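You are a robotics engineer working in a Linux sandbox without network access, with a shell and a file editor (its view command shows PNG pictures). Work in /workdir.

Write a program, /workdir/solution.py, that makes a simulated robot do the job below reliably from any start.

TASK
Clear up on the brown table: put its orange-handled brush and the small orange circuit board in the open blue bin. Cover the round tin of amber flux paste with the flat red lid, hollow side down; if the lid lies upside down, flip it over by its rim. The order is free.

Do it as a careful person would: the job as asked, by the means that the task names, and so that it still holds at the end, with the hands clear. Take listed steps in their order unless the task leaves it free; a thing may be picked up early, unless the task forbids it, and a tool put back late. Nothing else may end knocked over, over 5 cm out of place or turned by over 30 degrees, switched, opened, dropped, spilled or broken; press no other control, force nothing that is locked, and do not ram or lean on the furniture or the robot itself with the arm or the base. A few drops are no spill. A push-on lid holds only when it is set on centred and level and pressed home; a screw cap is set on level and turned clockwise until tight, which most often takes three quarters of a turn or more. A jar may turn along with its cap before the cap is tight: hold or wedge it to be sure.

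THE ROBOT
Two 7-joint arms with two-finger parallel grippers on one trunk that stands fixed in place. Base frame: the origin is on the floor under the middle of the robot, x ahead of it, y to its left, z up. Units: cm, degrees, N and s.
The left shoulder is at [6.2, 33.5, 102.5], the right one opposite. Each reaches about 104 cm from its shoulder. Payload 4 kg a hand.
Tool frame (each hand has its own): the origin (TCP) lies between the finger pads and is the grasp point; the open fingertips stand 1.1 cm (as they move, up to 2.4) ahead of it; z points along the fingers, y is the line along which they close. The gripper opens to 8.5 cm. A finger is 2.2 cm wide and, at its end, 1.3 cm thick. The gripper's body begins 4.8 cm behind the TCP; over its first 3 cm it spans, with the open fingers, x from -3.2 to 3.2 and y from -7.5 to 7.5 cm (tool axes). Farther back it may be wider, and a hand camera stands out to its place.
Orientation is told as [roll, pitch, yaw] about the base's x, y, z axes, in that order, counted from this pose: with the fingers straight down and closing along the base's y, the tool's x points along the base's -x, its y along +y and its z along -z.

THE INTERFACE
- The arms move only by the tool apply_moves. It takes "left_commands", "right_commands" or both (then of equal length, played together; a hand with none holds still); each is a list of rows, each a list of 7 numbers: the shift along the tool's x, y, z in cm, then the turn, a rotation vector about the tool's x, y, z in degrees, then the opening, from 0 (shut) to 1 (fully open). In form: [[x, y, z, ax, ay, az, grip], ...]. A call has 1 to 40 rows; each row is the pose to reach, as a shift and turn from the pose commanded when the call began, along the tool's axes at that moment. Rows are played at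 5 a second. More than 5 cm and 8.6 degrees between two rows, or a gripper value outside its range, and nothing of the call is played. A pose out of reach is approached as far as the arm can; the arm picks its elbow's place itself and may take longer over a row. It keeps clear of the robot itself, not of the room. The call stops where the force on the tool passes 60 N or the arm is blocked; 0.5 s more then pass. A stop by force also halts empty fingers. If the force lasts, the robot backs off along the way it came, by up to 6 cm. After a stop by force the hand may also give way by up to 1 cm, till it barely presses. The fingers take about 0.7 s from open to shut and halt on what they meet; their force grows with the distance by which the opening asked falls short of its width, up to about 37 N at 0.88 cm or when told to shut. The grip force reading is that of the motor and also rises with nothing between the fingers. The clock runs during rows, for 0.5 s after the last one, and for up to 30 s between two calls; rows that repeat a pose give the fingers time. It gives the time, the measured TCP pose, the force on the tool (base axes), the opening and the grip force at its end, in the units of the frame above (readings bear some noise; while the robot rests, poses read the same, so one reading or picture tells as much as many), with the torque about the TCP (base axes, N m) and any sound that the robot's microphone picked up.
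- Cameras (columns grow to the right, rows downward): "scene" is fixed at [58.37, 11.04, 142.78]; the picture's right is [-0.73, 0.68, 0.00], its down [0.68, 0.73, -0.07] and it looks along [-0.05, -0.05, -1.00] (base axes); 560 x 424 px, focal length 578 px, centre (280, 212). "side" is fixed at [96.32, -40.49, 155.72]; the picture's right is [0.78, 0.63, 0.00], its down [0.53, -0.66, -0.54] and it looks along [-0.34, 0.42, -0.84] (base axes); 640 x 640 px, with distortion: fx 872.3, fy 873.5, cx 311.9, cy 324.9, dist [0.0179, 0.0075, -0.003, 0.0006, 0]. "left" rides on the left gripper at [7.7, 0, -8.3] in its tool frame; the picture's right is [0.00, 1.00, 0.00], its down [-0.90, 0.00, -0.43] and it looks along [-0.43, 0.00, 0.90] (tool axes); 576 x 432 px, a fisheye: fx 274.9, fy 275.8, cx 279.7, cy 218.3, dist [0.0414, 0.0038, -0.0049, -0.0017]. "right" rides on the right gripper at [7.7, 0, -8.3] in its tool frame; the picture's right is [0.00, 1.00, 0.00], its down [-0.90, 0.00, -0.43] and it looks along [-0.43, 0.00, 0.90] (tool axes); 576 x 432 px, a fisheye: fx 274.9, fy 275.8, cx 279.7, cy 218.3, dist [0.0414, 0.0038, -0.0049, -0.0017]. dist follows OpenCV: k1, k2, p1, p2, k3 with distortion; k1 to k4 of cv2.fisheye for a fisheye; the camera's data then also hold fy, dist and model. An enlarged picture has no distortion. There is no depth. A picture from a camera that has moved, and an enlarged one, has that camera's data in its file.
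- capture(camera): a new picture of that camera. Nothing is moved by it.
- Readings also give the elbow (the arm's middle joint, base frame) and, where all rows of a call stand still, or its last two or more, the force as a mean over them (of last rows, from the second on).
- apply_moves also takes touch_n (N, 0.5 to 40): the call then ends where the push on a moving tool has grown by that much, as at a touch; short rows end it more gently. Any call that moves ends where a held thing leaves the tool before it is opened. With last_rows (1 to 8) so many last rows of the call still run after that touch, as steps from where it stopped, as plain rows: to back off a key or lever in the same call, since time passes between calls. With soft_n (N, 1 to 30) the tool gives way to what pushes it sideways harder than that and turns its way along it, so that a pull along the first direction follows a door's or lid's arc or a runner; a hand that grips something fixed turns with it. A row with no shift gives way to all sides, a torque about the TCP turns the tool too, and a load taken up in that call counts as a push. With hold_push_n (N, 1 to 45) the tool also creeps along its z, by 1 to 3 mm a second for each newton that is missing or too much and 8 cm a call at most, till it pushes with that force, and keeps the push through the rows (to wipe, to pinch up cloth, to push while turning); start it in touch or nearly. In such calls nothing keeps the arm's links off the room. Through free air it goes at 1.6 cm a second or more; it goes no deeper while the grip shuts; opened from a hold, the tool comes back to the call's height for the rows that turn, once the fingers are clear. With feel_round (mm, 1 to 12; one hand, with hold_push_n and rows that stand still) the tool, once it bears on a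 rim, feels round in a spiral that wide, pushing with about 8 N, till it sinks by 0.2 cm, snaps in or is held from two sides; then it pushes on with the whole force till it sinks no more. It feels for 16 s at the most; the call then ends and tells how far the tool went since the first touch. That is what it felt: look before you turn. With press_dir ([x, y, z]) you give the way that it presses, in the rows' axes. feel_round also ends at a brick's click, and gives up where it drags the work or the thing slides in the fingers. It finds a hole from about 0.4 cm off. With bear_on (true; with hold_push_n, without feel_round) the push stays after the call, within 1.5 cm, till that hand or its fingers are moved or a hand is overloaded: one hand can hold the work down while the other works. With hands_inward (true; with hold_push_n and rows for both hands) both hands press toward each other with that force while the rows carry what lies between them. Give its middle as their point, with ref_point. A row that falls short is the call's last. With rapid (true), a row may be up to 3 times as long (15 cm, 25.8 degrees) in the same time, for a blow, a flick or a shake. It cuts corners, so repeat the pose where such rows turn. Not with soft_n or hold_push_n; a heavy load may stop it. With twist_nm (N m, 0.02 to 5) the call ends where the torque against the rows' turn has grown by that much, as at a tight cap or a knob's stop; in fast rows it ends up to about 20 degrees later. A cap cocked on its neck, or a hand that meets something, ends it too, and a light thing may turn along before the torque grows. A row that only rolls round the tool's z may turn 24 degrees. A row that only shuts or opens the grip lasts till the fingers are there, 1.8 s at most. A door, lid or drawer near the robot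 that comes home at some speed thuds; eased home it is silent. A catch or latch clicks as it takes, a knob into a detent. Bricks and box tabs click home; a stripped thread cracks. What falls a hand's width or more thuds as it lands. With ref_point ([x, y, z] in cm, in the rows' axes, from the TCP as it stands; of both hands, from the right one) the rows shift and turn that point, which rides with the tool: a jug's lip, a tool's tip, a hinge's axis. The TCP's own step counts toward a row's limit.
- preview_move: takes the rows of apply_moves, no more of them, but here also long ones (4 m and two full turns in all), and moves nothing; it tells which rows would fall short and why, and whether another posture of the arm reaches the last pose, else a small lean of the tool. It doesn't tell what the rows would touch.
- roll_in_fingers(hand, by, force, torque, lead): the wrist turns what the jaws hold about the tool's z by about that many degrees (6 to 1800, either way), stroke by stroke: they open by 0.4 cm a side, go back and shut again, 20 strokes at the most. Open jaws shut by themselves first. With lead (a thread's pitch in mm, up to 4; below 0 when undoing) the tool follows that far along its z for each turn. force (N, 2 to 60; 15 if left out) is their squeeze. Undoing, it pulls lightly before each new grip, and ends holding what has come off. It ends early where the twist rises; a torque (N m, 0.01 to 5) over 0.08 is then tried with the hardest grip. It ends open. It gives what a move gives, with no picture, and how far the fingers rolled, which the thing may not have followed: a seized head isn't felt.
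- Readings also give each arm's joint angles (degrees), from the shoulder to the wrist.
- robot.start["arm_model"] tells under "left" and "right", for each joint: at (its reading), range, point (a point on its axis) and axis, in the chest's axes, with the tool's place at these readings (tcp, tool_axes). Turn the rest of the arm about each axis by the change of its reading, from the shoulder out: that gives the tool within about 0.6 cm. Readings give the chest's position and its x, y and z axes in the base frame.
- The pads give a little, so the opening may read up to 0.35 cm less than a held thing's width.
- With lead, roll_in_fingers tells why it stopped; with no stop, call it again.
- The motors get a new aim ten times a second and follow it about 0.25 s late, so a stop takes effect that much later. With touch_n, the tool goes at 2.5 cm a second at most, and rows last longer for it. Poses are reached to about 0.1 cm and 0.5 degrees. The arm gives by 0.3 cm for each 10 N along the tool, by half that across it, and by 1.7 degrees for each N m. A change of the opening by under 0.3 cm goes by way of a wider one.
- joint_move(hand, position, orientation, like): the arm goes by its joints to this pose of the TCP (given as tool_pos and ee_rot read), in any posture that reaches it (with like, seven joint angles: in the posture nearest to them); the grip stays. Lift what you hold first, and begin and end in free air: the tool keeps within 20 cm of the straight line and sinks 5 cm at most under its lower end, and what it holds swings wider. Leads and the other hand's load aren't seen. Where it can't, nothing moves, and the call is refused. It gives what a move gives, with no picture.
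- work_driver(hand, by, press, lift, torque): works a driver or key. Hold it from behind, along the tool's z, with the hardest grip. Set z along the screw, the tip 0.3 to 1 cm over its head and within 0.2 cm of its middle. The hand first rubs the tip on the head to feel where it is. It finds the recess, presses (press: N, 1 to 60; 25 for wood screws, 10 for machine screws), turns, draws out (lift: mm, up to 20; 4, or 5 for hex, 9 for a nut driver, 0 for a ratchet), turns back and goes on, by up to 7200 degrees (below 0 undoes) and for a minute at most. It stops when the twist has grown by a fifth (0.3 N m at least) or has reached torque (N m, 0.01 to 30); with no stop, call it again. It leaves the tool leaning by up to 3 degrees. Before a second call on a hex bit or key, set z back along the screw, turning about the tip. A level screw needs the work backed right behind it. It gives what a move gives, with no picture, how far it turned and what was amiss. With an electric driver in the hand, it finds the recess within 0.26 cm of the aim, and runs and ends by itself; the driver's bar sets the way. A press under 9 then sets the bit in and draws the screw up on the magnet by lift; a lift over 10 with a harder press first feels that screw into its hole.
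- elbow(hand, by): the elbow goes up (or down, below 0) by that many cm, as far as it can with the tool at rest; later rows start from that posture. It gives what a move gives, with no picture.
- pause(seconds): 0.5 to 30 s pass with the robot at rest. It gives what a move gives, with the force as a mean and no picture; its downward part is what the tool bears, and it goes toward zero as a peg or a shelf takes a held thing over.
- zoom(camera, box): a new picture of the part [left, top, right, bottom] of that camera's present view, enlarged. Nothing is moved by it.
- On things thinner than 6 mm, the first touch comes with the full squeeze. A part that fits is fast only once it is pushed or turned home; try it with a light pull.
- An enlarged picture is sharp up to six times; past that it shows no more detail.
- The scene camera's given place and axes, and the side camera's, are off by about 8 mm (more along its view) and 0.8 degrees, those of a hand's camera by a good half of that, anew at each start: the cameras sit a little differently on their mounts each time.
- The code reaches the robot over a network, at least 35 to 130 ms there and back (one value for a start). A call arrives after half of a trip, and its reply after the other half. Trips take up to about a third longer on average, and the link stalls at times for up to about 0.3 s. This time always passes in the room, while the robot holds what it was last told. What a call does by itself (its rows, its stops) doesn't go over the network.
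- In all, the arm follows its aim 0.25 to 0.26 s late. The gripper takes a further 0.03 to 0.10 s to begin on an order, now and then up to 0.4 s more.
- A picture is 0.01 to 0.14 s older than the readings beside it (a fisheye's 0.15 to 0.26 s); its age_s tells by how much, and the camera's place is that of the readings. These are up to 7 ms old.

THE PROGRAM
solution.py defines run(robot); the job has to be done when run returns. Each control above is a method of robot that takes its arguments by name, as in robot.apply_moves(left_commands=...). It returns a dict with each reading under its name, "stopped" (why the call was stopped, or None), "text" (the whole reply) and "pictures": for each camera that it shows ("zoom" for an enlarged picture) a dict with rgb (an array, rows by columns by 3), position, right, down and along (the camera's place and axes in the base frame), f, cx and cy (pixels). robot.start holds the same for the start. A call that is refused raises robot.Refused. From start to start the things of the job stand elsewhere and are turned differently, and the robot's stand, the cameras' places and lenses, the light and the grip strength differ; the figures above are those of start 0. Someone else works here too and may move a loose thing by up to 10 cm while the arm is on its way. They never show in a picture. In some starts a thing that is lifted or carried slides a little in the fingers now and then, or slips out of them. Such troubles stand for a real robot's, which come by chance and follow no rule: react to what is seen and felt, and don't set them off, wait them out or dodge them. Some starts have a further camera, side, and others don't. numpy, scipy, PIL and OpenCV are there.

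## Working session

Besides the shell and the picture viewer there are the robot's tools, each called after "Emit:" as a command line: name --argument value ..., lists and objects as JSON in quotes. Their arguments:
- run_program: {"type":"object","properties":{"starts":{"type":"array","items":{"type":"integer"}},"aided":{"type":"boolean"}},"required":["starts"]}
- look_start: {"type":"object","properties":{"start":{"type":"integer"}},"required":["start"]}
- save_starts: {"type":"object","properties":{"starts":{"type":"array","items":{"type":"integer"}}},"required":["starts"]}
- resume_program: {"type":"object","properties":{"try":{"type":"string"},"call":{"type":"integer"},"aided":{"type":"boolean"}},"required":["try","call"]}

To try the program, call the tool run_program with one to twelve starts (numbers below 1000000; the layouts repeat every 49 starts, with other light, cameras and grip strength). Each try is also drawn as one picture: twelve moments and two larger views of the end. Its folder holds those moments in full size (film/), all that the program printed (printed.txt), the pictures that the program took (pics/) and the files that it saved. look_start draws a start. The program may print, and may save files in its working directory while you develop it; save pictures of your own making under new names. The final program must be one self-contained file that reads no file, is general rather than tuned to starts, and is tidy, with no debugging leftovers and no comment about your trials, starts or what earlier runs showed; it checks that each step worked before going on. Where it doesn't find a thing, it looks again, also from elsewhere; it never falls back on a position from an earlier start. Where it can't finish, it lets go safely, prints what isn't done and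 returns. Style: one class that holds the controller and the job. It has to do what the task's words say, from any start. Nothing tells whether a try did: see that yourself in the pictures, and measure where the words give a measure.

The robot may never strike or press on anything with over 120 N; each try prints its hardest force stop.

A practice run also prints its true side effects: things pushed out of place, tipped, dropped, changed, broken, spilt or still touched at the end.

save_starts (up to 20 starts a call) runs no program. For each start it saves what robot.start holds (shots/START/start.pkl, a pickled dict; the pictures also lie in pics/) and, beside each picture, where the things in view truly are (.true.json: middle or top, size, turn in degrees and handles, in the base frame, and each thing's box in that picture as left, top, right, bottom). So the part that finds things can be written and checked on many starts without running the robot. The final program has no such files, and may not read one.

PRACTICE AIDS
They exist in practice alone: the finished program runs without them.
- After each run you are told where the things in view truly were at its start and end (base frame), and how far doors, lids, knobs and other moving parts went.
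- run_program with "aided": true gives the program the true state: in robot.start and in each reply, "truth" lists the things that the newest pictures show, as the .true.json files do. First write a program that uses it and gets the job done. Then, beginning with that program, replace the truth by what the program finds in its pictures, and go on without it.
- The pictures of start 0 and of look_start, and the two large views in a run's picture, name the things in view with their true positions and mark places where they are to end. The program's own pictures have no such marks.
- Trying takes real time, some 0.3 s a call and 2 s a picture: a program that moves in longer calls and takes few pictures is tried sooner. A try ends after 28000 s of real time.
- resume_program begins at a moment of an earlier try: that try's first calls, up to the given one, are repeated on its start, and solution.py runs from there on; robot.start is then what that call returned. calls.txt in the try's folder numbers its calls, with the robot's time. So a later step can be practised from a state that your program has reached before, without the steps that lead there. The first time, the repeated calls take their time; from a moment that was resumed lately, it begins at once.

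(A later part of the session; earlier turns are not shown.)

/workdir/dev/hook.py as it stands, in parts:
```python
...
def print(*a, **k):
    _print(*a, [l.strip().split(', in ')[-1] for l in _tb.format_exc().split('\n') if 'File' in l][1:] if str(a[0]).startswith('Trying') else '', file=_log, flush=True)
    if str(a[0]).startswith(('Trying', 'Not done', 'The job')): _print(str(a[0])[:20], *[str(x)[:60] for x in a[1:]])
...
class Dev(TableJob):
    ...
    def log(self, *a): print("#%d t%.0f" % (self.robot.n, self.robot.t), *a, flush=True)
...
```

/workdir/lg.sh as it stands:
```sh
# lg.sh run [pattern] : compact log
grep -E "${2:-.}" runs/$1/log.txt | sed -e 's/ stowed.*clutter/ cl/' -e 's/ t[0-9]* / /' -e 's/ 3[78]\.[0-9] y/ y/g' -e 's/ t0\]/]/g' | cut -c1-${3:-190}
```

View /workdir/runs/058_start455/film.png

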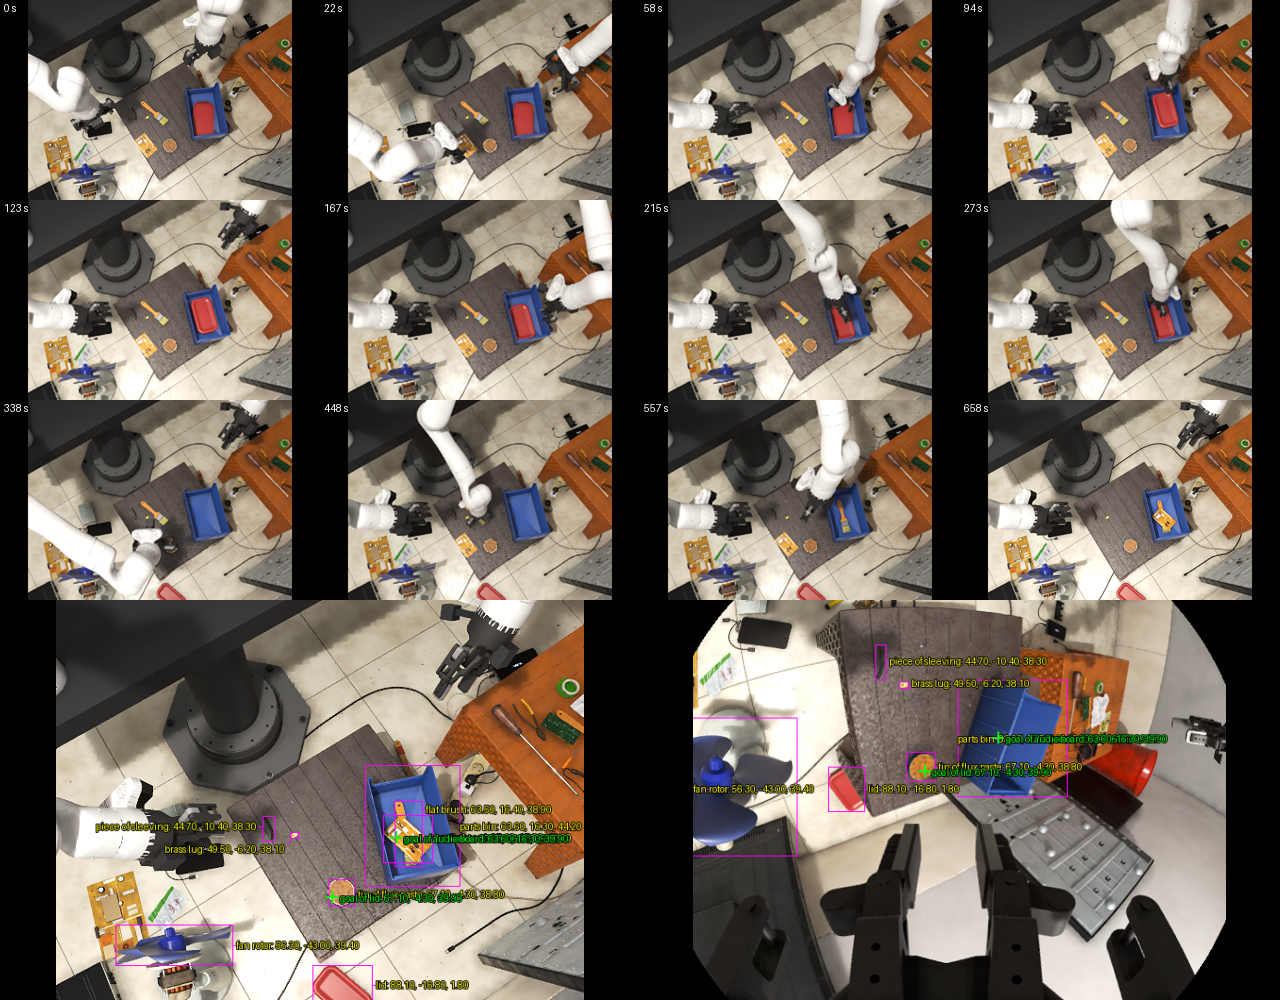

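```bash
cd /workdir && sed -n 172,184p runs/058_start455/calls.txt | tr '\n' ';'; echo; sh lg.sh 058_start455 '.' 260 | grep -A4 '#174 glance' | cut -c1-250; cat > t49.py <<'E'
import glob,re,collections
# joint moves made with a load, and losses noticed right after them
tot=collections.Counter()
for r in sorted(glob.glob('runs/0[345]*_start*')):
    try: L=open(r+'/log.txt').read().split('\n'); C=[l.split() for l in open(r+'/calls.txt')]
    except OSError: continue
    if not L[0].startswith(('#2','#1')): continue
    kind={int(c[0]):c[3] for c in C if len(c)>3 and c[0].isdigit()}
    name=None; start=None; n=0
    for i,l in enumerate(L):
        m=re.match(r'\s*#(\d+)',l)
        if m: n=int(m.group(1))
        m=re.search(r' fetch (\w+)',l)
        if m: name=m.group(1)
        if ' felt ' in l and start is None: start=n
        lost='has left the fingers' in l
        if start is not None and (lost or ' lower ' in l or 'shut on' in l):
            if 'shut on' not in l:
                end=n
                if lost:
                    nx=[re.match(r'#(\d+)',x) for x in L[i+1:i+6]]; nx=[int(x.group(1)) for x in nx if x]
                    where='lift' if 'lift_out' in l or "'fetch', 'check_load'" in l else 'straight' if "'play'" in l else 'after travel'
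                    tot[name,'lost',where]+=1
                    if where=='after travel': print(r[5:],name,n,[kind.get(k,'')[:5] for k in range(n,n+9)])
                else: tot[name,'arrived','joint' if any(kind.get(k)=='joint_move' for k in range(start,end)) else 'straight']+=1
            start=None
for k in sorted(tot): print(k,tot[k])
E
python3 t49.py
```

```text
172 282.5 s pause;173 282.6 s zoom;174 282.9 s zoom;175 285.2 s preview_move;176 288.4 s apply_moves;177 288.6 s preview_move;178 289.4 s apply_moves;179 289.5 s preview_move;180 293.6 s apply_moves;181 294.7 s pause;182 294.8 s zoom;183 295.1 s zoom;184 295.3 s preview_move;
#174 glance v28 bin[63.7 16.4 y-111](e0.10,0.08) bo br ti 
Trying again: the lid has left the fingers ['deliver', 'check_load', 'lose_load']
   #178 stop: stopped in row 1 (left hand): the held thing left the tool; the commanded pose is now the  
Trying again: the left arm was stopped on its way (stopped in row 1 (left hand): the held thing left the tool; the commanded pose is now the measured one) ['survey', 'survey', 'park', 'travel', 'travel', 'check_not_stopped']
Trying again: the bin or the lid is not found ['survey', 'survey']
030_start20 lid 74 ['apply', 'apply', 'previ', 'apply', 'pause', 'zoom', 'zoom', 'previ', 'joint']
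030_start20 board 283 ['apply', 'apply', 'pause', 'zoom', 'zoom', 'apply', 'apply', 'apply', 'apply']
030_start22 lid 38 ['apply', 'apply', 'previ', 'apply', 'pause', 'zoom', 'zoom', 'previ', 'apply']
030_start22 board 168 ['previ', 'apply', 'previ', 'apply', 'pause', 'zoom', 'zoom', 'previ', 'apply']
030_start26 board 176 ['previ', 'apply', 'previ', 'apply', 'apply', 'pause', 'zoom', 'zoom', 'previ']
030_start29 lid 75 ['apply', 'apply', 'previ', 'apply', 'pause', 'zoom', 'zoom', 'previ', 'joint']
030_start29 board 184 ['previ', 'apply', 'previ', 'apply', 'apply', 'pause', 'zoom', 'zoom', 'previ']
031_start23 board 130 ['previ', 'apply', 'previ', 'apply', 'apply', 'pause', 'zoom', 'zoom', 'previ']
031_start27 board 128 ['previ', 'apply', 'previ', 'apply', 'apply', 'pause', 'zoom', 'zoom', 'previ']
031_start36 board 147 ['apply', 'apply', 'apply', 'previ', 'apply', 'joint', 'previ', 'apply', 'previ']
032_start36 board 129 ['apply', 'apply', 'apply', 'previ', 'apply', 'joint', 'previ', 'apply', 'previ']
034_start10 brush 151 ['previ', 'apply', 'previ', 'apply', 'pause', 'zoom', 'zoom', 'previ', 'apply']
034_start14 brush 110 ['apply', 'apply', 'previ', 'apply', 'previ', 'apply', 'pause', 'zoom', 'zoom']
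034_start14 board 158 ['apply', 'apply', 'previ', 'apply', 'apply', 'previ', 'apply', 'pause', 'zoom']
034_start21 brush 82 ['previ', 'apply', 'previ', 'apply', 'pause', 'zoom', 'zoom', 'previ', 'apply']
034_start21 board 153 ['apply', 'apply', 'previ', 'apply', 'apply', 'pause', 'zoom', 'zoom', 'previ']
034_start3 brush 84 ['apply', 'apply', 'previ', 'apply', 'apply', 'pause', 'zoom', 'zoom', 'previ']
034_start3 board 183 ['apply', 'apply', 'previ', 'apply', 'pause', 'zoom', 'zoom', 'previ', 'apply']
034_start42 brush 84 ['apply', 'apply', 'previ', 'apply', 'apply', 'pause', 'zoom', 'zoom', 'previ']
034_start42 board 130 ['previ', 'apply', 'previ', 'apply', 'apply', 'pause', 'zoom', 'zoom', 'previ']
034_start47 brush 83 ['apply', 'apply', 'previ', 'apply', 'apply', 'pause', 'zoom', 'zoom', 'previ']
034_start47 board 127 ['apply', 'apply', 'previ', 'apply', 'pause', 'zoom', 'zoom', 'previ', 'apply']
036_start11 lid 45 ['apply', 'apply', 'previ', 'apply', 'pause', 'zoom', 'zoom', 'previ', 'apply']
036_start18 lid 42 ['apply', 'apply', 'previ', 'apply', 'pause', 'zoom', 'zoom', 'previ', 'apply']
036_start3 lid 43 ['apply', 'apply', 'previ', 'apply', 'pause', 'zoom', 'zoom', 'previ', 'apply']
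036_start31 lid 96 ['previ', 'apply', 'previ', 'apply', 'pause', 'zoom', 'zoom', 'previ', 'joint']
037_start0 lid 45 ['apply', 'apply', 'previ', 'apply', 'pause', 'zoom', 'zoom', 'previ', 'apply']
037_start13 lid 45 ['apply', 'apply', 'previ', 'apply', 'joint', 'previ', 'apply', 'pause', 'zoom']
037_start18 lid 46 ['apply', 'previ', 'apply', 'pause', 'zoom', 'zoom', 'previ', 'apply', 'pause']
037_start24 lid 43 ['apply', 'apply', 'previ', 'apply', 'pause', 'zoom', 'zoom', 'previ', 'apply']
037_start3 lid 43 ['apply', 'apply', 'previ', 'apply', 'pause', 'zoom', 'zoom', 'previ', 'apply']
037_start31 lid 42 ['apply', 'apply', 'previ', 'apply', 'apply', 'pause', 'zoom', 'zoom', 'previ']
040_start306 board 146 ['apply', 'apply', 'apply', 'previ', 'apply', 'previ', 'apply', 'previ', 'apply']
058_start455 lid 174 ['zoom', 'previ', 'apply', 'previ', 'apply', 'previ', 'apply', 'pause', 'zoom']
('board', 'arrived', 'straight') 128
('board', 'lost', 'after travel') 14
('board', 'lost', 'lift') 24
('board', 'lost', 'straight') 6
('brush', 'arrived', 'straight') 121
('brush', 'lost', 'after travel') 6
('brush', 'lost', 'lift') 12
('brush', 'lost', 'straight') 3
('lid', 'arrived', 'joint') 53
('lid', 'arrived', 'straight') 90
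('lid', 'lost', 'after travel') 14
('lid', 'lost', 'lift') 19
('lid', 'lost', 'straight') 3
```

```bash
cd /workdir && ls && cat mk3.sh && wc -l src/*.py && md5sum solution.py solution_051.py
```

```text
dev
dj.py
e1.py
e10.py
e11.py
e12.py
e13.py
e14.py
e15.py
e2.py
e3.py
e4.py
e5.py
e6.py
e7.py
e8.py
e9.py
ed.py
final.py
final_old.py
l23.txt
lg.sh
log.txt
mk.sh
mk2.sh
mk3.sh
mkres.py
mont.py
o1.txt
o2.txt
pics
pr.sh
runs
sheet.py
shots
sm.sh
solution.py
solution_038.py
solution_051.py
src
src_018
src_025
src_033
src_035
src_037
src_038
src_049
src_057
start0
t1.py
t10.py
t11.py
t12.py
t13.py
t14.py
t15.py
t16.py
t17.py
t18.py
t19.py
t2.py
t20.py
t21.py
t22.py
t23.py
t24.py
t25.py
t26.py
t27.py
t28.py
t29.py
t3.py
t30.py
t31.py
t32.py
t33.py
t34.py
t35.py
t36.py
t37.py
t38.py
t39.py
t4.py
t40.py
t41.py
t42.py
t43.py
t44.py
t45.py
t46.py
t47.py
t48.py
t49.py
t5.py
t6.py
t7.py
t8.py
t9.py
tab.py
tab2.py
v1.png
v2.png
v3.png
v4.png
vt.py
vw.py
cd /workdir; cat src/a_head.py src/b_geom.py src/a_things.py src/c_vision.py src/d_fit.py src/e_plan.py src/m_motion.py src/n_job.py > final.py
if [ "$1" = dev ]; then cat final.py dev/hook.py > solution.py; fi
if [ "$1" = final ]; then cp final.py solution.py; fi
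   43 src/a_head.py
  114 src/a_things.py
  190 src/b_geom.py
   45 src/c_vision.py
  350 src/d_fit.py
   87 src/e_plan.py
  354 src/m_motion.py
  564 src/n_job.py
 1747 total
2c6ff4d36295a2f2ab154c8742de3c81  solution.py
5aacb7e0cc578ed6821d486c7f5324ef  solution_051.py
```

```bash
cd /workdir && cat src/n_job.py
```

```text
    # ------------------------------------------------------------ planning

    def place_of(self, name):
        return self.lid if name == "lid" else self.things[name]

    def is_in_bin(self, place):
        return np.all(np.abs(within(self.bin, place[:3, 3])) < (7, 11, 11))

    def flat_things(self):
        return {**{name: self.bin @ place for name, place in self.stowed.items()}, **self.things}

    def obstacles(self, *left_out):
        """Boxes (pose, half size) round what stands on the table or lies in the bin."""
        boxes = [(self.bin @ pose(middle), half) for middle, half in BIN_BOXES]
        boxes += flat_boxes(without(self.flat_things(), *left_out))
        return boxes if self.lid is None or "lid" in left_out else [*boxes, lid_box(self.lid)]

    def doubt(self, count):
        """Random costs that grow with the troubles so far, so that a plan that failed isn't simply made again."""
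        return self.chance.random(count) * min(self.troubles, 4)

    def clutter_cost(self, parts):
        """A cost for each set of balls that comes near the small things on the table."""
        if not len(self.clutter):
            return np.zeros(parts.shape[:-2])
        low = parts[..., 2] - parts[..., 3] < self.table[2] + 1.2
        gaps = np.full(low.shape, 9.0)
        gaps[low] = cKDTree(self.clutter).query(parts[low][:, :3])[0] - parts[low][:, 3]
        return np.clip(1 - gaps.min(-1) / 0.8, 0, 1)

    def overhang(self, name, grasps):
        """For a lid that rests on the bin: how far beyond its support the finger of each grasp would land."""
        if name != "lid" or self.lid[2, 3] < self.table[2] + 5 or self.lid[2, 2] < 0:
            return np.zeros(len(grasps))
        gaps = gap_to_boxes(as_balls(carry(self.lid, LID_UNDERSIDE))[:, None], self.obstacles("lid"))
        support = cv2.convexHull(LID_UNDERSIDE[gaps < max(gaps.min(), 0) + 0.4, :2].astype(np.float32))
        return np.maximum(0, [-cv2.pointPolygonTest(support, grasp["spot"][:2], True) for grasp in grasps])

    def lift_needed(self, name, place):
        return max(3, self.table[2] + BIN_HEIGHT + CLEARANCE - lowest(placed(place, body_balls(name))))

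    def hand_costs(self, hand, tools, opening, boxes, lift=BIN_HEIGHT + CLEARANCE):
        """What it costs to have the hand at each of the poses; endless where it can't reach or doesn't fit."""
        room = np.minimum(reach_room(self.arm[hand], tools), reach_room(self.arm[hand], shifted(tools, lift * Z)))
        costs = 3 * shortfall(room, 3.5, 0.2)
        least = -0.01 - 0.08 * min(self.troubles, 3)        # the models are a little larger than the things
        costs[gap_to_boxes(placed(tools, hand_balls(opening)[::-5]), boxes) < least] = np.inf
        tried = np.isfinite(costs)
        parts = placed(tools[tried], hand_balls(opening))
        height = parts[..., 2] - parts[..., 3] - self.table[2]
        over_room = np.maximum(8 - off_table(self.table, parts[..., :3]) - parts[..., 3], height - 20).min(-1)
        gap = np.minimum(gap_to_boxes(parts, boxes), np.where((height.min(-1) > -0.3) & (over_room > 0), 9, -9))
        costs[tried] += (7 * shortfall(np.maximum(gap, 0), 1.3, 0) ** 2 + 8 * shortfall(gap, 0, least)
                         + 6 * self.clutter_cost(parts))
        return costs

    def bin_places(self, name):
        """Poses on the bin's floor for a thing, and what each costs."""
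        spots = combined(np.arange(-4, 4.1), np.arange(-6, 6.1, 1.5), (0,), range(0, 360, 15), (0, -10, 10, -20, 20),
                         (0, -12, 12))
        places = many_poses(spots[:, :3], "ZYX", spots[:, 3:])
        parts = placed(places, body_balls(name))
        places[:, 2, 3] = BIN_FLOOR - lowest(parts)
        room = ((6.8, 10.3) - np.abs(parts[..., :2] + (0, 0.45)) - parts[..., 3:]).min((1, 2))
        costs = 3 * shortfall(room, 1.8, 0.5) + (spots[:, 4] / 8) ** 2 + np.abs(spots[:, 5]) / 5
        for other, place in self.stowed.items():
            costs += gap_to_boxes(parts, [(place, np.array(HALF_SIZE[other]))]) < 0
        return self.bin @ places[np.isfinite(costs)], costs[np.isfinite(costs)]

    def hindrance(self, places):
        """A cost for each pose of the lid at which it leaves the fingers no room beside the board or the brush."""
        costs = np.zeros(len(places))
        for name in {"board", "brush"} & {*self.things}:
            upright = [grasp for grasp in self.grasps[name] if grasp["open"][2, 2] < -0.97]
            fingers = np.array([placed(self.things[name] @ grasp["open"], finger_balls(grasp["opening"]))
                                for grasp in upright[::2]])
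            room = gap_to_boxes(fingers, self.obstacles(name, "lid"))
            beside = np.array([gap_to_boxes(fingers, [lid_box(place)]) for place in places])
            costs += np.minimum(8 * shortfall(np.minimum(beside, room).max(1), 1.3, 0.1) ** 2, 45) * (room.max() > 0.1)
        return costs

    def tin_places(self):
        """Poses for the lid over the tin, and what each costs."""
        if "tin" not in self.things:
            return np.zeros((0, 4, 4)), np.zeros(0)
        spots = combined(range(0, 360, 6), (0, -0.8, 0.8), (0, -0.5, 0.5))
        places = self.things["tin"] @ [flat_pose(0, 0, -TAB_END, yaw) @ pose((x, y, 0)) for yaw, x, y in spots]
        parts = placed(places, body_balls("lid"))
        feet = carry(places, combined((-8.6, 8.6), (-1.2, 1.2), (0,)))
        costs = (4 * np.hypot(spots[:, 1], spots[:, 2]) + self.hindrance(places) + 4 * self.clutter_cost(parts)
                 + 5 * shortfall(gap_to_boxes(parts, self.obstacles("tin", "lid")), 1.5, 0.15) ** 2
                 + 4 * np.clip(off_table(self.table, feet).max(1) + 1, 0, 1.5))
        return places[np.isfinite(costs)], costs[np.isfinite(costs)]

    def resting_costs(self, name, places):
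        """What it costs to have the thing lie on the table in each pose: it should be free to be taken up again."""
        parts = placed(places, body_balls(name))
        above = places @ pose(2 * Z, FINGERS_DOWN)
        room = np.maximum(*[reach_room(self.arm[hand], above) for hand in HANDS])
        return (8 * shortfall(gap_to_boxes(parts, self.obstacles(name)), 5, 0.6) + np.maximum(0, 6 - room) / 2
                + 10 * self.clutter_cost(parts * [1, 1, 1, 2.5])
                + 4 * shortfall(-off_table(self.table, parts[..., :3]).max(1), 4, 0.8))

    def table_places(self, name):
        """Free poses on the table, and what each costs."""
        reach = np.arange(-15, 16, 2.5)
        spots = combined(reach, reach, (-TAB_END * (name == "lid"),), range(0, 360, 20))
        places = many_poses(self.table + spots[:, :3], "Z", spots[:, 3:])
        costs = self.resting_costs(name, places)
        return places[np.isfinite(costs)], costs[np.isfinite(costs)]

    def destinations(self, name):
        """Where the thing may be put: poses, costs and which of them finish its part of the job.

        The others are spots from which it can be taken anew: on the table, and for the lid across the bin too.
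        """
        places, costs = self.tin_places() if name == "lid" else self.bin_places(name)
        spare, spare_costs = self.table_places(name)
        if name == "lid":
            across = [flat_pose(0, y, BIN_HEIGHT + LID_HALF[2], yaw) for y, yaw in combined((-5, 0, 5), (0, 180))]
            spare, spare_costs = np.concatenate([spare, self.bin @ across]), np.append(spare_costs, [15] * len(across))
        final = np.arange(len(places) + len(spare)) < len(places)
        return np.concatenate([places, spare]), np.concatenate([costs, spare_costs + 40]), final

    def puts(self, hand, name, grasp, in_hand, destinations, came_from, limit=np.inf):
        """The few best ways to put down a thing that is held so: (cost, the thing's pose, whether it is final)."""
        places, costs, done = destinations
        tools = places @ np.linalg.inv(in_hand)
        costs = (costs + angle_between(tools, came_from) / 70 + shortfall(reach_room(self.arm[hand], tools), 0.3, 0.2)
                 + self.doubt(len(costs)))
        opening = grasp["opening"] if name == "lid" else grasp["width"] + RELEASE_GAP
        boxes, found = self.obstacles(name), []
        order = np.argsort(costs)[:np.isfinite(costs).sum()]
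        for batch in np.split(order, range(300, len(order), 300)):
            if not len(batch) or costs[batch[0]] > limit or (len(found) > 2 and costs[batch[0]] > found[0][0] - 1):
                break
            totals = costs[batch] + self.hand_costs(hand, tools[batch], opening, boxes)
            found += [(total, places[i], done[i]) for total, i in zip(totals, batch) if np.isfinite(total)]
            found.sort(key=lambda put: put[0])
        return found[:8]

    def grasp_costs(self, hand, name, place):
        """What it costs this hand to come to each grasp on a thing that lies in this pose."""
        grasps, boxes, lift = self.grasps[name], self.obstacles(name), self.lift_needed(name, place)
        tools = place @ np.array([grasp["open"] for grasp in grasps])
        openings = np.array([grasp["opening"] for grasp in grasps])
        from_misses = np.linalg.norm(backed(tools, -2)[:, None, :3, 3] - np.reshape(self.misses[name], (-1, 3)), axis=2)
        costs = [grasp["cost"] for grasp in grasps] + 4 * np.exp(-(from_misses / 1.3) ** 2).sum(1)
        for opening in set(openings):
            same = openings == opening
            costs[same] += np.maximum(*[self.hand_costs(hand, backed(tools[same], back), opening, boxes, lift)
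                                        for back in (0, APPROACH)])
        return costs + max(0, -SIDE[hand] * place[1, 3]) / 8

    def picks(self, name):
        """The best ways for each hand to take up a thing, for where it has to go: (cost, hand, grasp, put or None)."""
        place, grasps, destinations = self.place_of(name), self.grasps[name], self.destinations(name)
        best, tipping = [], 2 * np.minimum(self.overhang(name, grasps), 3.5)
        for hand in HANDS:
            costs = self.grasp_costs(hand, name, place) + tipping + self.doubt(len(grasps))
            plans = []
            for i in np.argsort(costs)[:np.isfinite(costs).sum()]:
                grasp = grasps[i]
                limit = min(plan[0] for plan in plans) - costs[i] - 1 if len(plans) > 2 else np.inf
                if limit < 0:
                    break
                if grasp["top"]:
                    puts = self.puts(hand, name, grasp, np.linalg.inv(grasp["shut"]), destinations,
                                     place @ grasp["shut"], limit)
                    plans += [(costs[i] + puts[0][0], hand, grasp, puts[0])] if puts else []
                else:
                    plans.append((costs[i] + (3 if hand == "left" else 7), hand, grasp, None))
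            best += sorted(plans, key=lambda plan: plan[0])[:4]
        return sorted(best, key=lambda plan: plan[0])

    def taking_costs(self, name, shifts):
        """What it costs to take up a thing after each of these shifts."""
        return [min(self.grasp_costs(hand, name, shifted(self.place_of(name), shift)).min() for hand in HANDS)
                for shift in shifts]

    def shifts_in_bin(self):
        """Shifts that bring the lid up to the walls of the bin that it lies in, and what each costs."""
        outline = within(self.bin, carry(self.lid, LID_SHAPE))[:, :2]
        room = np.array([(-6.7, -10.5) - outline.min(0), (0, 0), (6.7, 10.5) - outline.max(0)])
        shifts = combined(*room.T, (0,)) @ self.bin[:3, :3].T
        shifts = shifts[np.linalg.norm(shifts, axis=1) > 0.6]
        return shifts, np.minimum(self.taking_costs("lid", shifts), 30 - np.linalg.norm(shifts, axis=1))

    def shifts_on_table(self, name):
        """Shifts that bring a flat thing to where it can be taken, or at least toward the open, and what each costs."""
        place = self.things[name]
        shifts = np.array([length * turn(Z, yaw) @ X for length in np.arange(3, 19, 1.5) for yaw in range(0, 360, 10)])
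        lengths, ends = np.linalg.norm(shifts, axis=1), place[:3, 3] + shifts
        stages = np.multiply.outer(np.linspace(0.08, 1, 12), as_balls(shifts)[:, None])
        gaps = gap_to_boxes(placed(place, body_balls(name)) + stages, self.obstacles(name))
        costs = (lengths / 3 + lengths * 4 * np.maximum(0, 0.5 - gaps).mean(0) + shortfall(gaps.min(0), -0.5, -0.9)
                 + 8 * shortfall(gaps[-1], 5, 0) + 4 * shortfall(-off_table(self.table, ends), 9, 3.5))
        if len(self.clutter):
            to_clutter = gap_to_boxes(as_balls(self.clutter) - stages, flat_boxes({name: place})).min(0)
            costs += 40 * np.clip(1 - to_clutter / 0.6, 0, 1)
        best = np.argsort(costs)[:min(40, np.isfinite(costs).sum())]
        further_drag = 25 + np.linalg.norm(ends[best] - self.table, axis=1)
        return shifts[best], costs[best] + np.minimum(self.taking_costs(name, shifts[best]), further_drag)

    def drags(self, name):
        """Ways to drag a thing under the shut fingers to where it can be taken: (cost, hand, first and last pose)."""
        place, boxes = self.place_of(name), self.obstacles(name)
        shifts, costs = self.shifts_in_bin() if name == "lid" else self.shifts_on_table(name)
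        costs = costs + self.doubt(len(shifts))
        spots = combined((-2, 0, 2), range(0, 360, 30), (5, 18, 30, 40), range(0, 360, 45))
        tips = many_poses(carry(place, np.outer(spots[:, 0], X)), "ZYZ", spots[:, 1:]) @ pose(axes=FINGERS_DOWN)
        tools = shifted(backed(tips, tip_reach(0)), np.outer(1 + 1.7 * np.sin(np.radians(spots[:, 2])), Z))
        plans = []
        for hand in HANDS:
            landing = (np.abs(spots[:, 0]) / 2 + spots[:, 2] / 10 + angle_between(tools, self.aim[hand]) / 70
                       + self.hand_costs(hand, tools, 0, boxes) + self.doubt(len(tools)))
            firsts, landing = tools[np.isfinite(landing)], landing[np.isfinite(landing)]
            for i in np.argsort(costs)[:12 if len(firsts) else 0]:
                totals = costs[i] + landing + np.max([self.hand_costs(hand, shifted(firsts, u * shifts[i]), 0, boxes)
                                                      for u in (0.35, 0.7, 1)], axis=0)
                best = totals.argmin()
                plans.append((totals[best], hand, firsts[best], shifted(firsts[best], shifts[i])))
        return sorted((plan for plan in plans if np.isfinite(plan[0])), key=lambda plan: plan[0])[:6]

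    def handovers(self):
        """Ways to pass the lid, held on its hollow side, to the other hand: (cost, its pose in the air, grasp)."""
        giver, in_hand = self.load["hand"], self.load["place"]
        taker = OTHER[giver]
        spots = combined((48, 54), (-4, 0, 4), self.table[2] + np.array([21, 25]), (-20, 0, 20),
                         SIDE[giver] * np.array([78, 90, 102]), range(0, 360, 20))
        places = many_poses(spots[:, :3], "ZXZ", spots[:, 3:])
        giving, boxes = places @ np.linalg.inv(in_hand), self.obstacles()
< truncated lines 233-288 >
        if not self.grips(self.load["hand"], self.load["grasp"]):
            self.lose_load()

    def lift_out(self, hand):
        """Lift the load clear of everything, first shifting it a little if the bin overhangs it."""
        start, boxes = self.aim[hand], self.obstacles(self.load["name"])

        def way(shift):
            first = shifted(start, self.bin[:3, :3] @ shift)
            return [first, self.raised(hand, first)]

        def rubbing(shift):
            first, last = way(shift)
            parts = placed(np.array(between(start, first, 0.5, 90) + between(first, last, 1, 90)), self.body(hand))
            return np.maximum(0, 0.5 - gap_to_boxes(parts, boxes)).sum() + 0.3 * np.linalg.norm(shift[:2])

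        first, last = way(min(combined((0, -1, 1), (0, -1, 1, -2.2, 2.2), (1.5,)), key=rubbing))
        self.must_move(hand, first, step=0.4)
        self.must_move(hand, last, step=1.2)

    def fetch(self, name, plans):
        """Take up a thing by one of the plans, after a last look at it from close by."""
        place = self.place_of(name)
        for _, hand, grasp, put in plans:
            landing = place @ grasp["open"]
            self.set_opening(hand, grasp["opening"])
            hover = self.raised(hand, backed(landing, APPROACH + 4))
            taking = [landing, shifted(landing, self.lift_needed(name, place) * Z)]
            putting = [] if put is None else [shifted(put[1] @ grasp["shut"], rise * Z) for rise in (15, 0)]
            self.park(OTHER[hand], [hover, *putting])
            if self.travel(hand, hover, taking + putting) or (putting and self.travel(hand, hover, taking)):
                break
        else:
            self.misses[name] += [backed(place @ plan[2]["open"], -2)[:3, 3] for plan in plans[:1]]
            raise RuntimeError(f"no hand gets to the {name}")
        views = self.glance(hand, place[:3, 3])
        seen = self.confirm_lid(views) if name == "lid" else self.things.get(name)
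        if seen is None:
            raise RuntimeError(f"the {name} is not where it was")
        if name == "board" and angle_between(seen, place) > 90:
            seen = seen @ flat_pose(0, 0, 0, 180)
        landing = seen @ grasp["open"]
        if distance_between(seen, place) > 1.5 or angle_between(seen, place) > 12 or gap_to_boxes(
                placed(landing, hand_balls(grasp["opening"])), self.obstacles(name)) < -0.3:
            raise RuntimeError(f"the {name} or something beside it has been moved")
        self.misses[name].append(backed(landing, -2)[:3, 3])        # it counts as a miss till the pinch has worked
        self.must_move(hand, shifted(backed(landing, APPROACH), 3 * Z), backed(landing, APPROACH), touch_n=5)
        if name != "lid" and self.has_moved(name, hand, seen):
            raise RuntimeError(f"the {name} has been moved")
        seen = self.pinch(hand, seen, grasp, firm=self.overhang(name, [grasp])[0] < 0.5)
        self.misses[name] = []
        self.take_load(name, hand, grasp, seen, origin=seen)
        if name == "lid":
            self.lid = self.covered_tin = None
        else:
            del self.things[name]
            if name not in self.released:
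                self.table = self.table + np.clip(seen[2, 3] + grasp["press"] - self.table[2], -0.25, 0.25) * Z
        self.lift_out(hand)
        self.check_load()

    def drag(self, name):
        """Drag a thing that the fingers cannot take where it lies to a better place."""
        for _, hand, first, last in self.drags(name):
            self.set_opening(hand, 0)
            self.park(OTHER[hand], [self.raised(hand, first)])
            if self.travel(hand, self.raised(hand, first), [first, last]):
                break
        else:
            raise RuntimeError(f"no hand gets to the {name}")
        self.must_move(hand, shifted(first, 2.5 * Z), touch_n=5)
        if not self.feel_toward(hand, shifted(first, -2.2 * Z)):
            raise RuntimeError(f"the {name} is not felt")
        touching = self.aim[hand]
        way = between(touching, shifted(touching, last[:3, 3] - first[:3, 3]), 0.5, 90)
        self.play(hand, [touching] * 4 + way, hold_push_n=8)
        self.move(hand, self.raised(hand, self.aim[hand]))
        self.aim[hand], self.misses[name], self.troubles = self.tool(hand), [], self.troubles + 1

    def hand_over(self):
        """Turn the lid over: stand it on edge between the hands and take its rim from the top side."""
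        giver = self.load["hand"]
        taker = OTHER[giver]
        self.park(taker)
        for _, place, grasp, put in self.handovers():
            landing, final = place @ grasp["open"], put[1] @ grasp["shut"]
            giving = place @ np.linalg.inv(self.load["place"])
            self.set_opening(taker, grasp["opening"])
            if self.travel(giver, giving, [backed(giving, 8)]) and any(
                    self.travel(taker, backed(landing, LOOKING_DISTANCE), [landing, *onward])
                    for onward in ([shifted(final, 19 * Z), final], [])):
                break
            self.load["dead_ends"].append(giving)
        else:
            raise RuntimeError("the hands find no place to meet")
        self.check_load()
        self.measure_load()
        place = self.tool(giver) @ self.load["place"]
        holding = placed(self.tool(giver), hand_balls(self.width(giver)))
        try:
            if gap_to_balls(placed(place @ grasp["open"], hand_balls(grasp["opening"])), holding) < 0:
                raise RuntimeError("the lid has slid in the fingers")
            self.must_move(taker, backed(place @ grasp["open"], APPROACH))
            place = self.pinch(taker, place, grasp)
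        except RuntimeError:
            self.set_opening(taker, grasp["opening"])
            self.move(taker, backed(self.aim[taker], LOOKING_DISTANCE))
            raise
        self.set_opening(giver, 2.2)
        self.take_load("lid", taker, grasp, place)
        self.must_move(giver, backed(self.aim[giver], 3), step=0.7)
        self.must_move(giver, backed(self.aim[giver], 8))
        self.park(giver)

    def deliver(self):
        """Put down what is held: where it belongs if that can be done from this grasp, else on a free spot."""
        name, hand, grasp = self.load["name"], self.load["hand"], self.load["grasp"]
        if name == "lid":
            self.park(OTHER[hand])
            self.measure_load()
            if self.load["origin"] is not None:
                self.glance(hand, self.load["origin"][:3, 3])
            self.search_tin(OTHER[hand])
            if not grasp["top"]:
                return self.hand_over()
        for attempt in range(4):
            bin_place, tin = self.bin, self.things.get("tin")
            puts = self.puts(hand, name, grasp, self.load["place"], self.destinations(name), self.aim[hand])
            for _, place, final in puts:
                tool = place @ np.linalg.inv(self.load["place"])
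                self.park(OTHER[hand], [self.raised(hand, tool)])
                if self.travel(hand, self.raised(hand, tool), [tool]):
                    break
            else:
                raise RuntimeError(f"there is no place to put the {name}")
            self.check_load()
            sure = name != "lid" or self.measure_load() or attempt > 0
            self.glance(hand, place[:3, 3])
            if name == "lid" and tin is not None and "tin" not in self.things:
                if same_place(tin, self.vanished_tin):      # gone twice from the same place: the lid's shadow hides it
                    self.things["tin"] = tin
                self.vanished_tin = tin
            lowered, others = place @ np.linalg.inv(self.load["place"]), without(self.things, "tin")
            steady = same_place(bin_place, self.bin) and (name != "lid" or same_place(tin, self.things.get("tin")))
            free = gap_to_boxes(placed(lowered, self.body(hand)), flat_boxes(others)) > -0.1
            if sure and steady and free and angle_between(lowered, tool) < 6:
                self.lower(place, 1.0 if name == "lid" else 3.0)
                if name == "lid":
                    self.lid = self.known_lid = place
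                    self.covered_tin = self.things["tin"] if final else None
                elif final:
                    self.released[name] = np.linalg.inv(self.bin) @ place
                return self.let_go()
        raise RuntimeError("things keep changing their places")

    def lower(self, place, leeway):
        """Bring the load down to its place, till it touches. It may come to rest higher by the leeway."""
        hand = self.load["hand"]
        tool = place @ np.linalg.inv(self.load["place"])
        self.must_move(hand, self.raised(hand, tool))
        if self.move(hand, shifted(tool, 2.2 * Z), step=0.5, touch_n=4):
            self.feel_toward(hand, shifted(tool, -0.5 * Z))
        self.check_load()
        if self.tool(hand)[2, 3] > tool[2, 3] + leeway:
            raise RuntimeError(f"the {self.load['name']} met something on its way down")

    def let_go(self):
        """Open the fingers so that they don't drag the load along, and rise."""
        name, hand, grasp = self.load["name"], self.load["hand"], self.load["grasp"]
        start, self.load = self.aim[hand], None
        if name == "lid":
            end, opening = start @ np.linalg.inv(grasp["shut"]) @ grasp["open"], grasp["opening"]
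        else:
            end, opening = start, self.width(hand) + RELEASE_GAP
        way = between(start, shifted(end, 0.1 * Z), max(distance_between(start, end), 0.1) / 3.5, 90)
        self.play(hand, [start, *way], np.linspace(self.width(hand), opening, len(way) + 1))
        self.must_move(hand, shifted(self.aim[hand], 2.5 * Z), step=0.5)
        self.must_move(hand, self.raised(hand, self.aim[hand]))

    def give_up_load(self):
        """Lay down a load that cannot be delivered: on a free spot, aslant if need be, else where it came from."""
        name, hand, in_hand, grasp = (self.load[key] for key in ("name", "hand", "place", "grasp"))
        self.load["grasp"] = grasp = dict(grasp, open=backed(grasp["shut"], 3), opening=self.width(hand) + 1.5)
        self.park(OTHER[hand])
        spots, costs = self.table_places(name)
        side_up = turn(X, 0 if grasp["top"] else 180)
        hinge = unit(np.cross(side_up @ np.linalg.inv(in_hand)[:3, 3], Z))
        tilts = (0, 20, 40)
        places = np.concatenate([spots @ pose(axes=turn(hinge, tilt) @ side_up) for tilt in tilts])
        places[:, 2, 3] += self.table[2] - lowest(placed(places, body_balls(name)))
        costs = np.concatenate([costs + tilt / 2 for tilt in tilts])
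        puts = self.puts(hand, name, grasp, in_hand, (places, costs, costs < 0), self.aim[hand])
        for place in [put[1] for put in puts] + [self.load["origin"]] * (self.load["origin"] is not None):
            tool = place @ np.linalg.inv(in_hand)
            if self.travel(hand, self.raised(hand, tool), [tool]):
                self.lower(place, 4.0)
                return self.let_go()
        raise RuntimeError(f"there is no place to lay the {name} down")

    # ------------------------------------------------------------ the job

    def tin_is_covered(self):
        if self.lid is None or self.covered_tin is None or "tin" in self.things:
            return False
        x, y, z = within(self.lid, self.covered_tin[:3, 3])
        return self.lid[2, 2] > np.cos(np.radians(7)) and abs(z - TAB_END) < 0.5 and np.hypot(x, y) < 1.5

    def undone(self):
        tasks = [f"the {name} is not seen in the bin" for name in ("board", "brush") if name not in self.stowed]
        return tasks + ([] if self.tin_is_covered() else ["the tin is not covered"])

    def is_done_with_lid(self):
        return self.lid is None or self.tin_is_covered()

    def free_for_the_bin(self):
        """The things that can go into the bin as the lid lies, leaving out those that the fingers keep missing."""
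        names = [name for name in without(self.things, "tin") if len(self.misses[name]) < MOST_MISSES]
        if self.lid is None:
            return names
        lid = placed(self.lid, body_balls("lid"))
        if np.all(np.abs(within(self.bin, lid[:, :3]))[:, :2] < (7.5, 11.7), axis=1).any():
            return []
        least = -0.6 if self.tin_is_covered() else 0.1      # what just touches the laid lid can be lifted out aside
        return [name for name in names if name in self.released
                or gap_to_boxes(lid, [(self.things[name], np.add(HALF_SIZE[name], 2 * Z))]) > least]

    def begin_next(self):
        """Take up a thing for the bin if one is to be had, else the lid; what cannot be taken is dragged free."""
        choices = [(plans[0][0] - 3.5 * (name == "board"), name, plans)
                   for name in self.free_for_the_bin() for plans in [self.picks(name)] if plans]
        if choices:
            return self.fetch(*min(choices, key=lambda choice: choice[0])[1:])
        if self.is_done_with_lid():
            return self.drag(self.chance.choice(list(without(self.things, "tin"))))
        plans = self.picks("lid")
        if self.is_in_bin(self.lid) and not (plans and len(self.misses["lid"]) < MOST_MISSES):
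            return self.drag("lid")
        return self.fetch("lid", plans)

    def recover(self):
        """After trouble: note a lost load, and bring both hands up."""
        if self.load and not self.grips(self.load["hand"], self.load["grasp"]):
            self.forget_load()
        for hand in HANDS:
            self.aim[hand] = self.tool(hand)
            up = self.raised(hand, self.aim[hand])
            if distance_between(up, self.aim[hand]) > 1:
                self.move(hand, backed(self.aim[hand], 1.5), backed(up, 1.5), step=1.2)

    def work(self):
        """Look and act until nothing is left to do. The last few steps only serve to lay a load down and withdraw."""
        troubled = False
        for steps_left in range(MOST_STEPS, -3, -1):
            try:
                if troubled:
                    troubled = False
                    self.recover()
                if self.load and (steps_left <= 0 or self.troubles > self.load["troubles"] + 2):
                    self.give_up_load()
                elif self.load:
                    self.deliver()
                else:
                    self.survey()
                    if (self.is_done_with_lid() and not without(self.things, "tin")) or steps_left <= 0:
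                        for hand in HANDS:
                            self.park(hand)
                        break
                    self.begin_next()
            except (RuntimeError, ValueError, cv2.error, self.robot.Refused) as trouble:
                print("Trying again:", trouble)
                self.troubles, troubled = self.troubles + 1, True
        print("Not done: " + "; ".join(self.undone()) if self.undone() else "The job is done.")


def run(robot):
    TableJob(robot).work()
```

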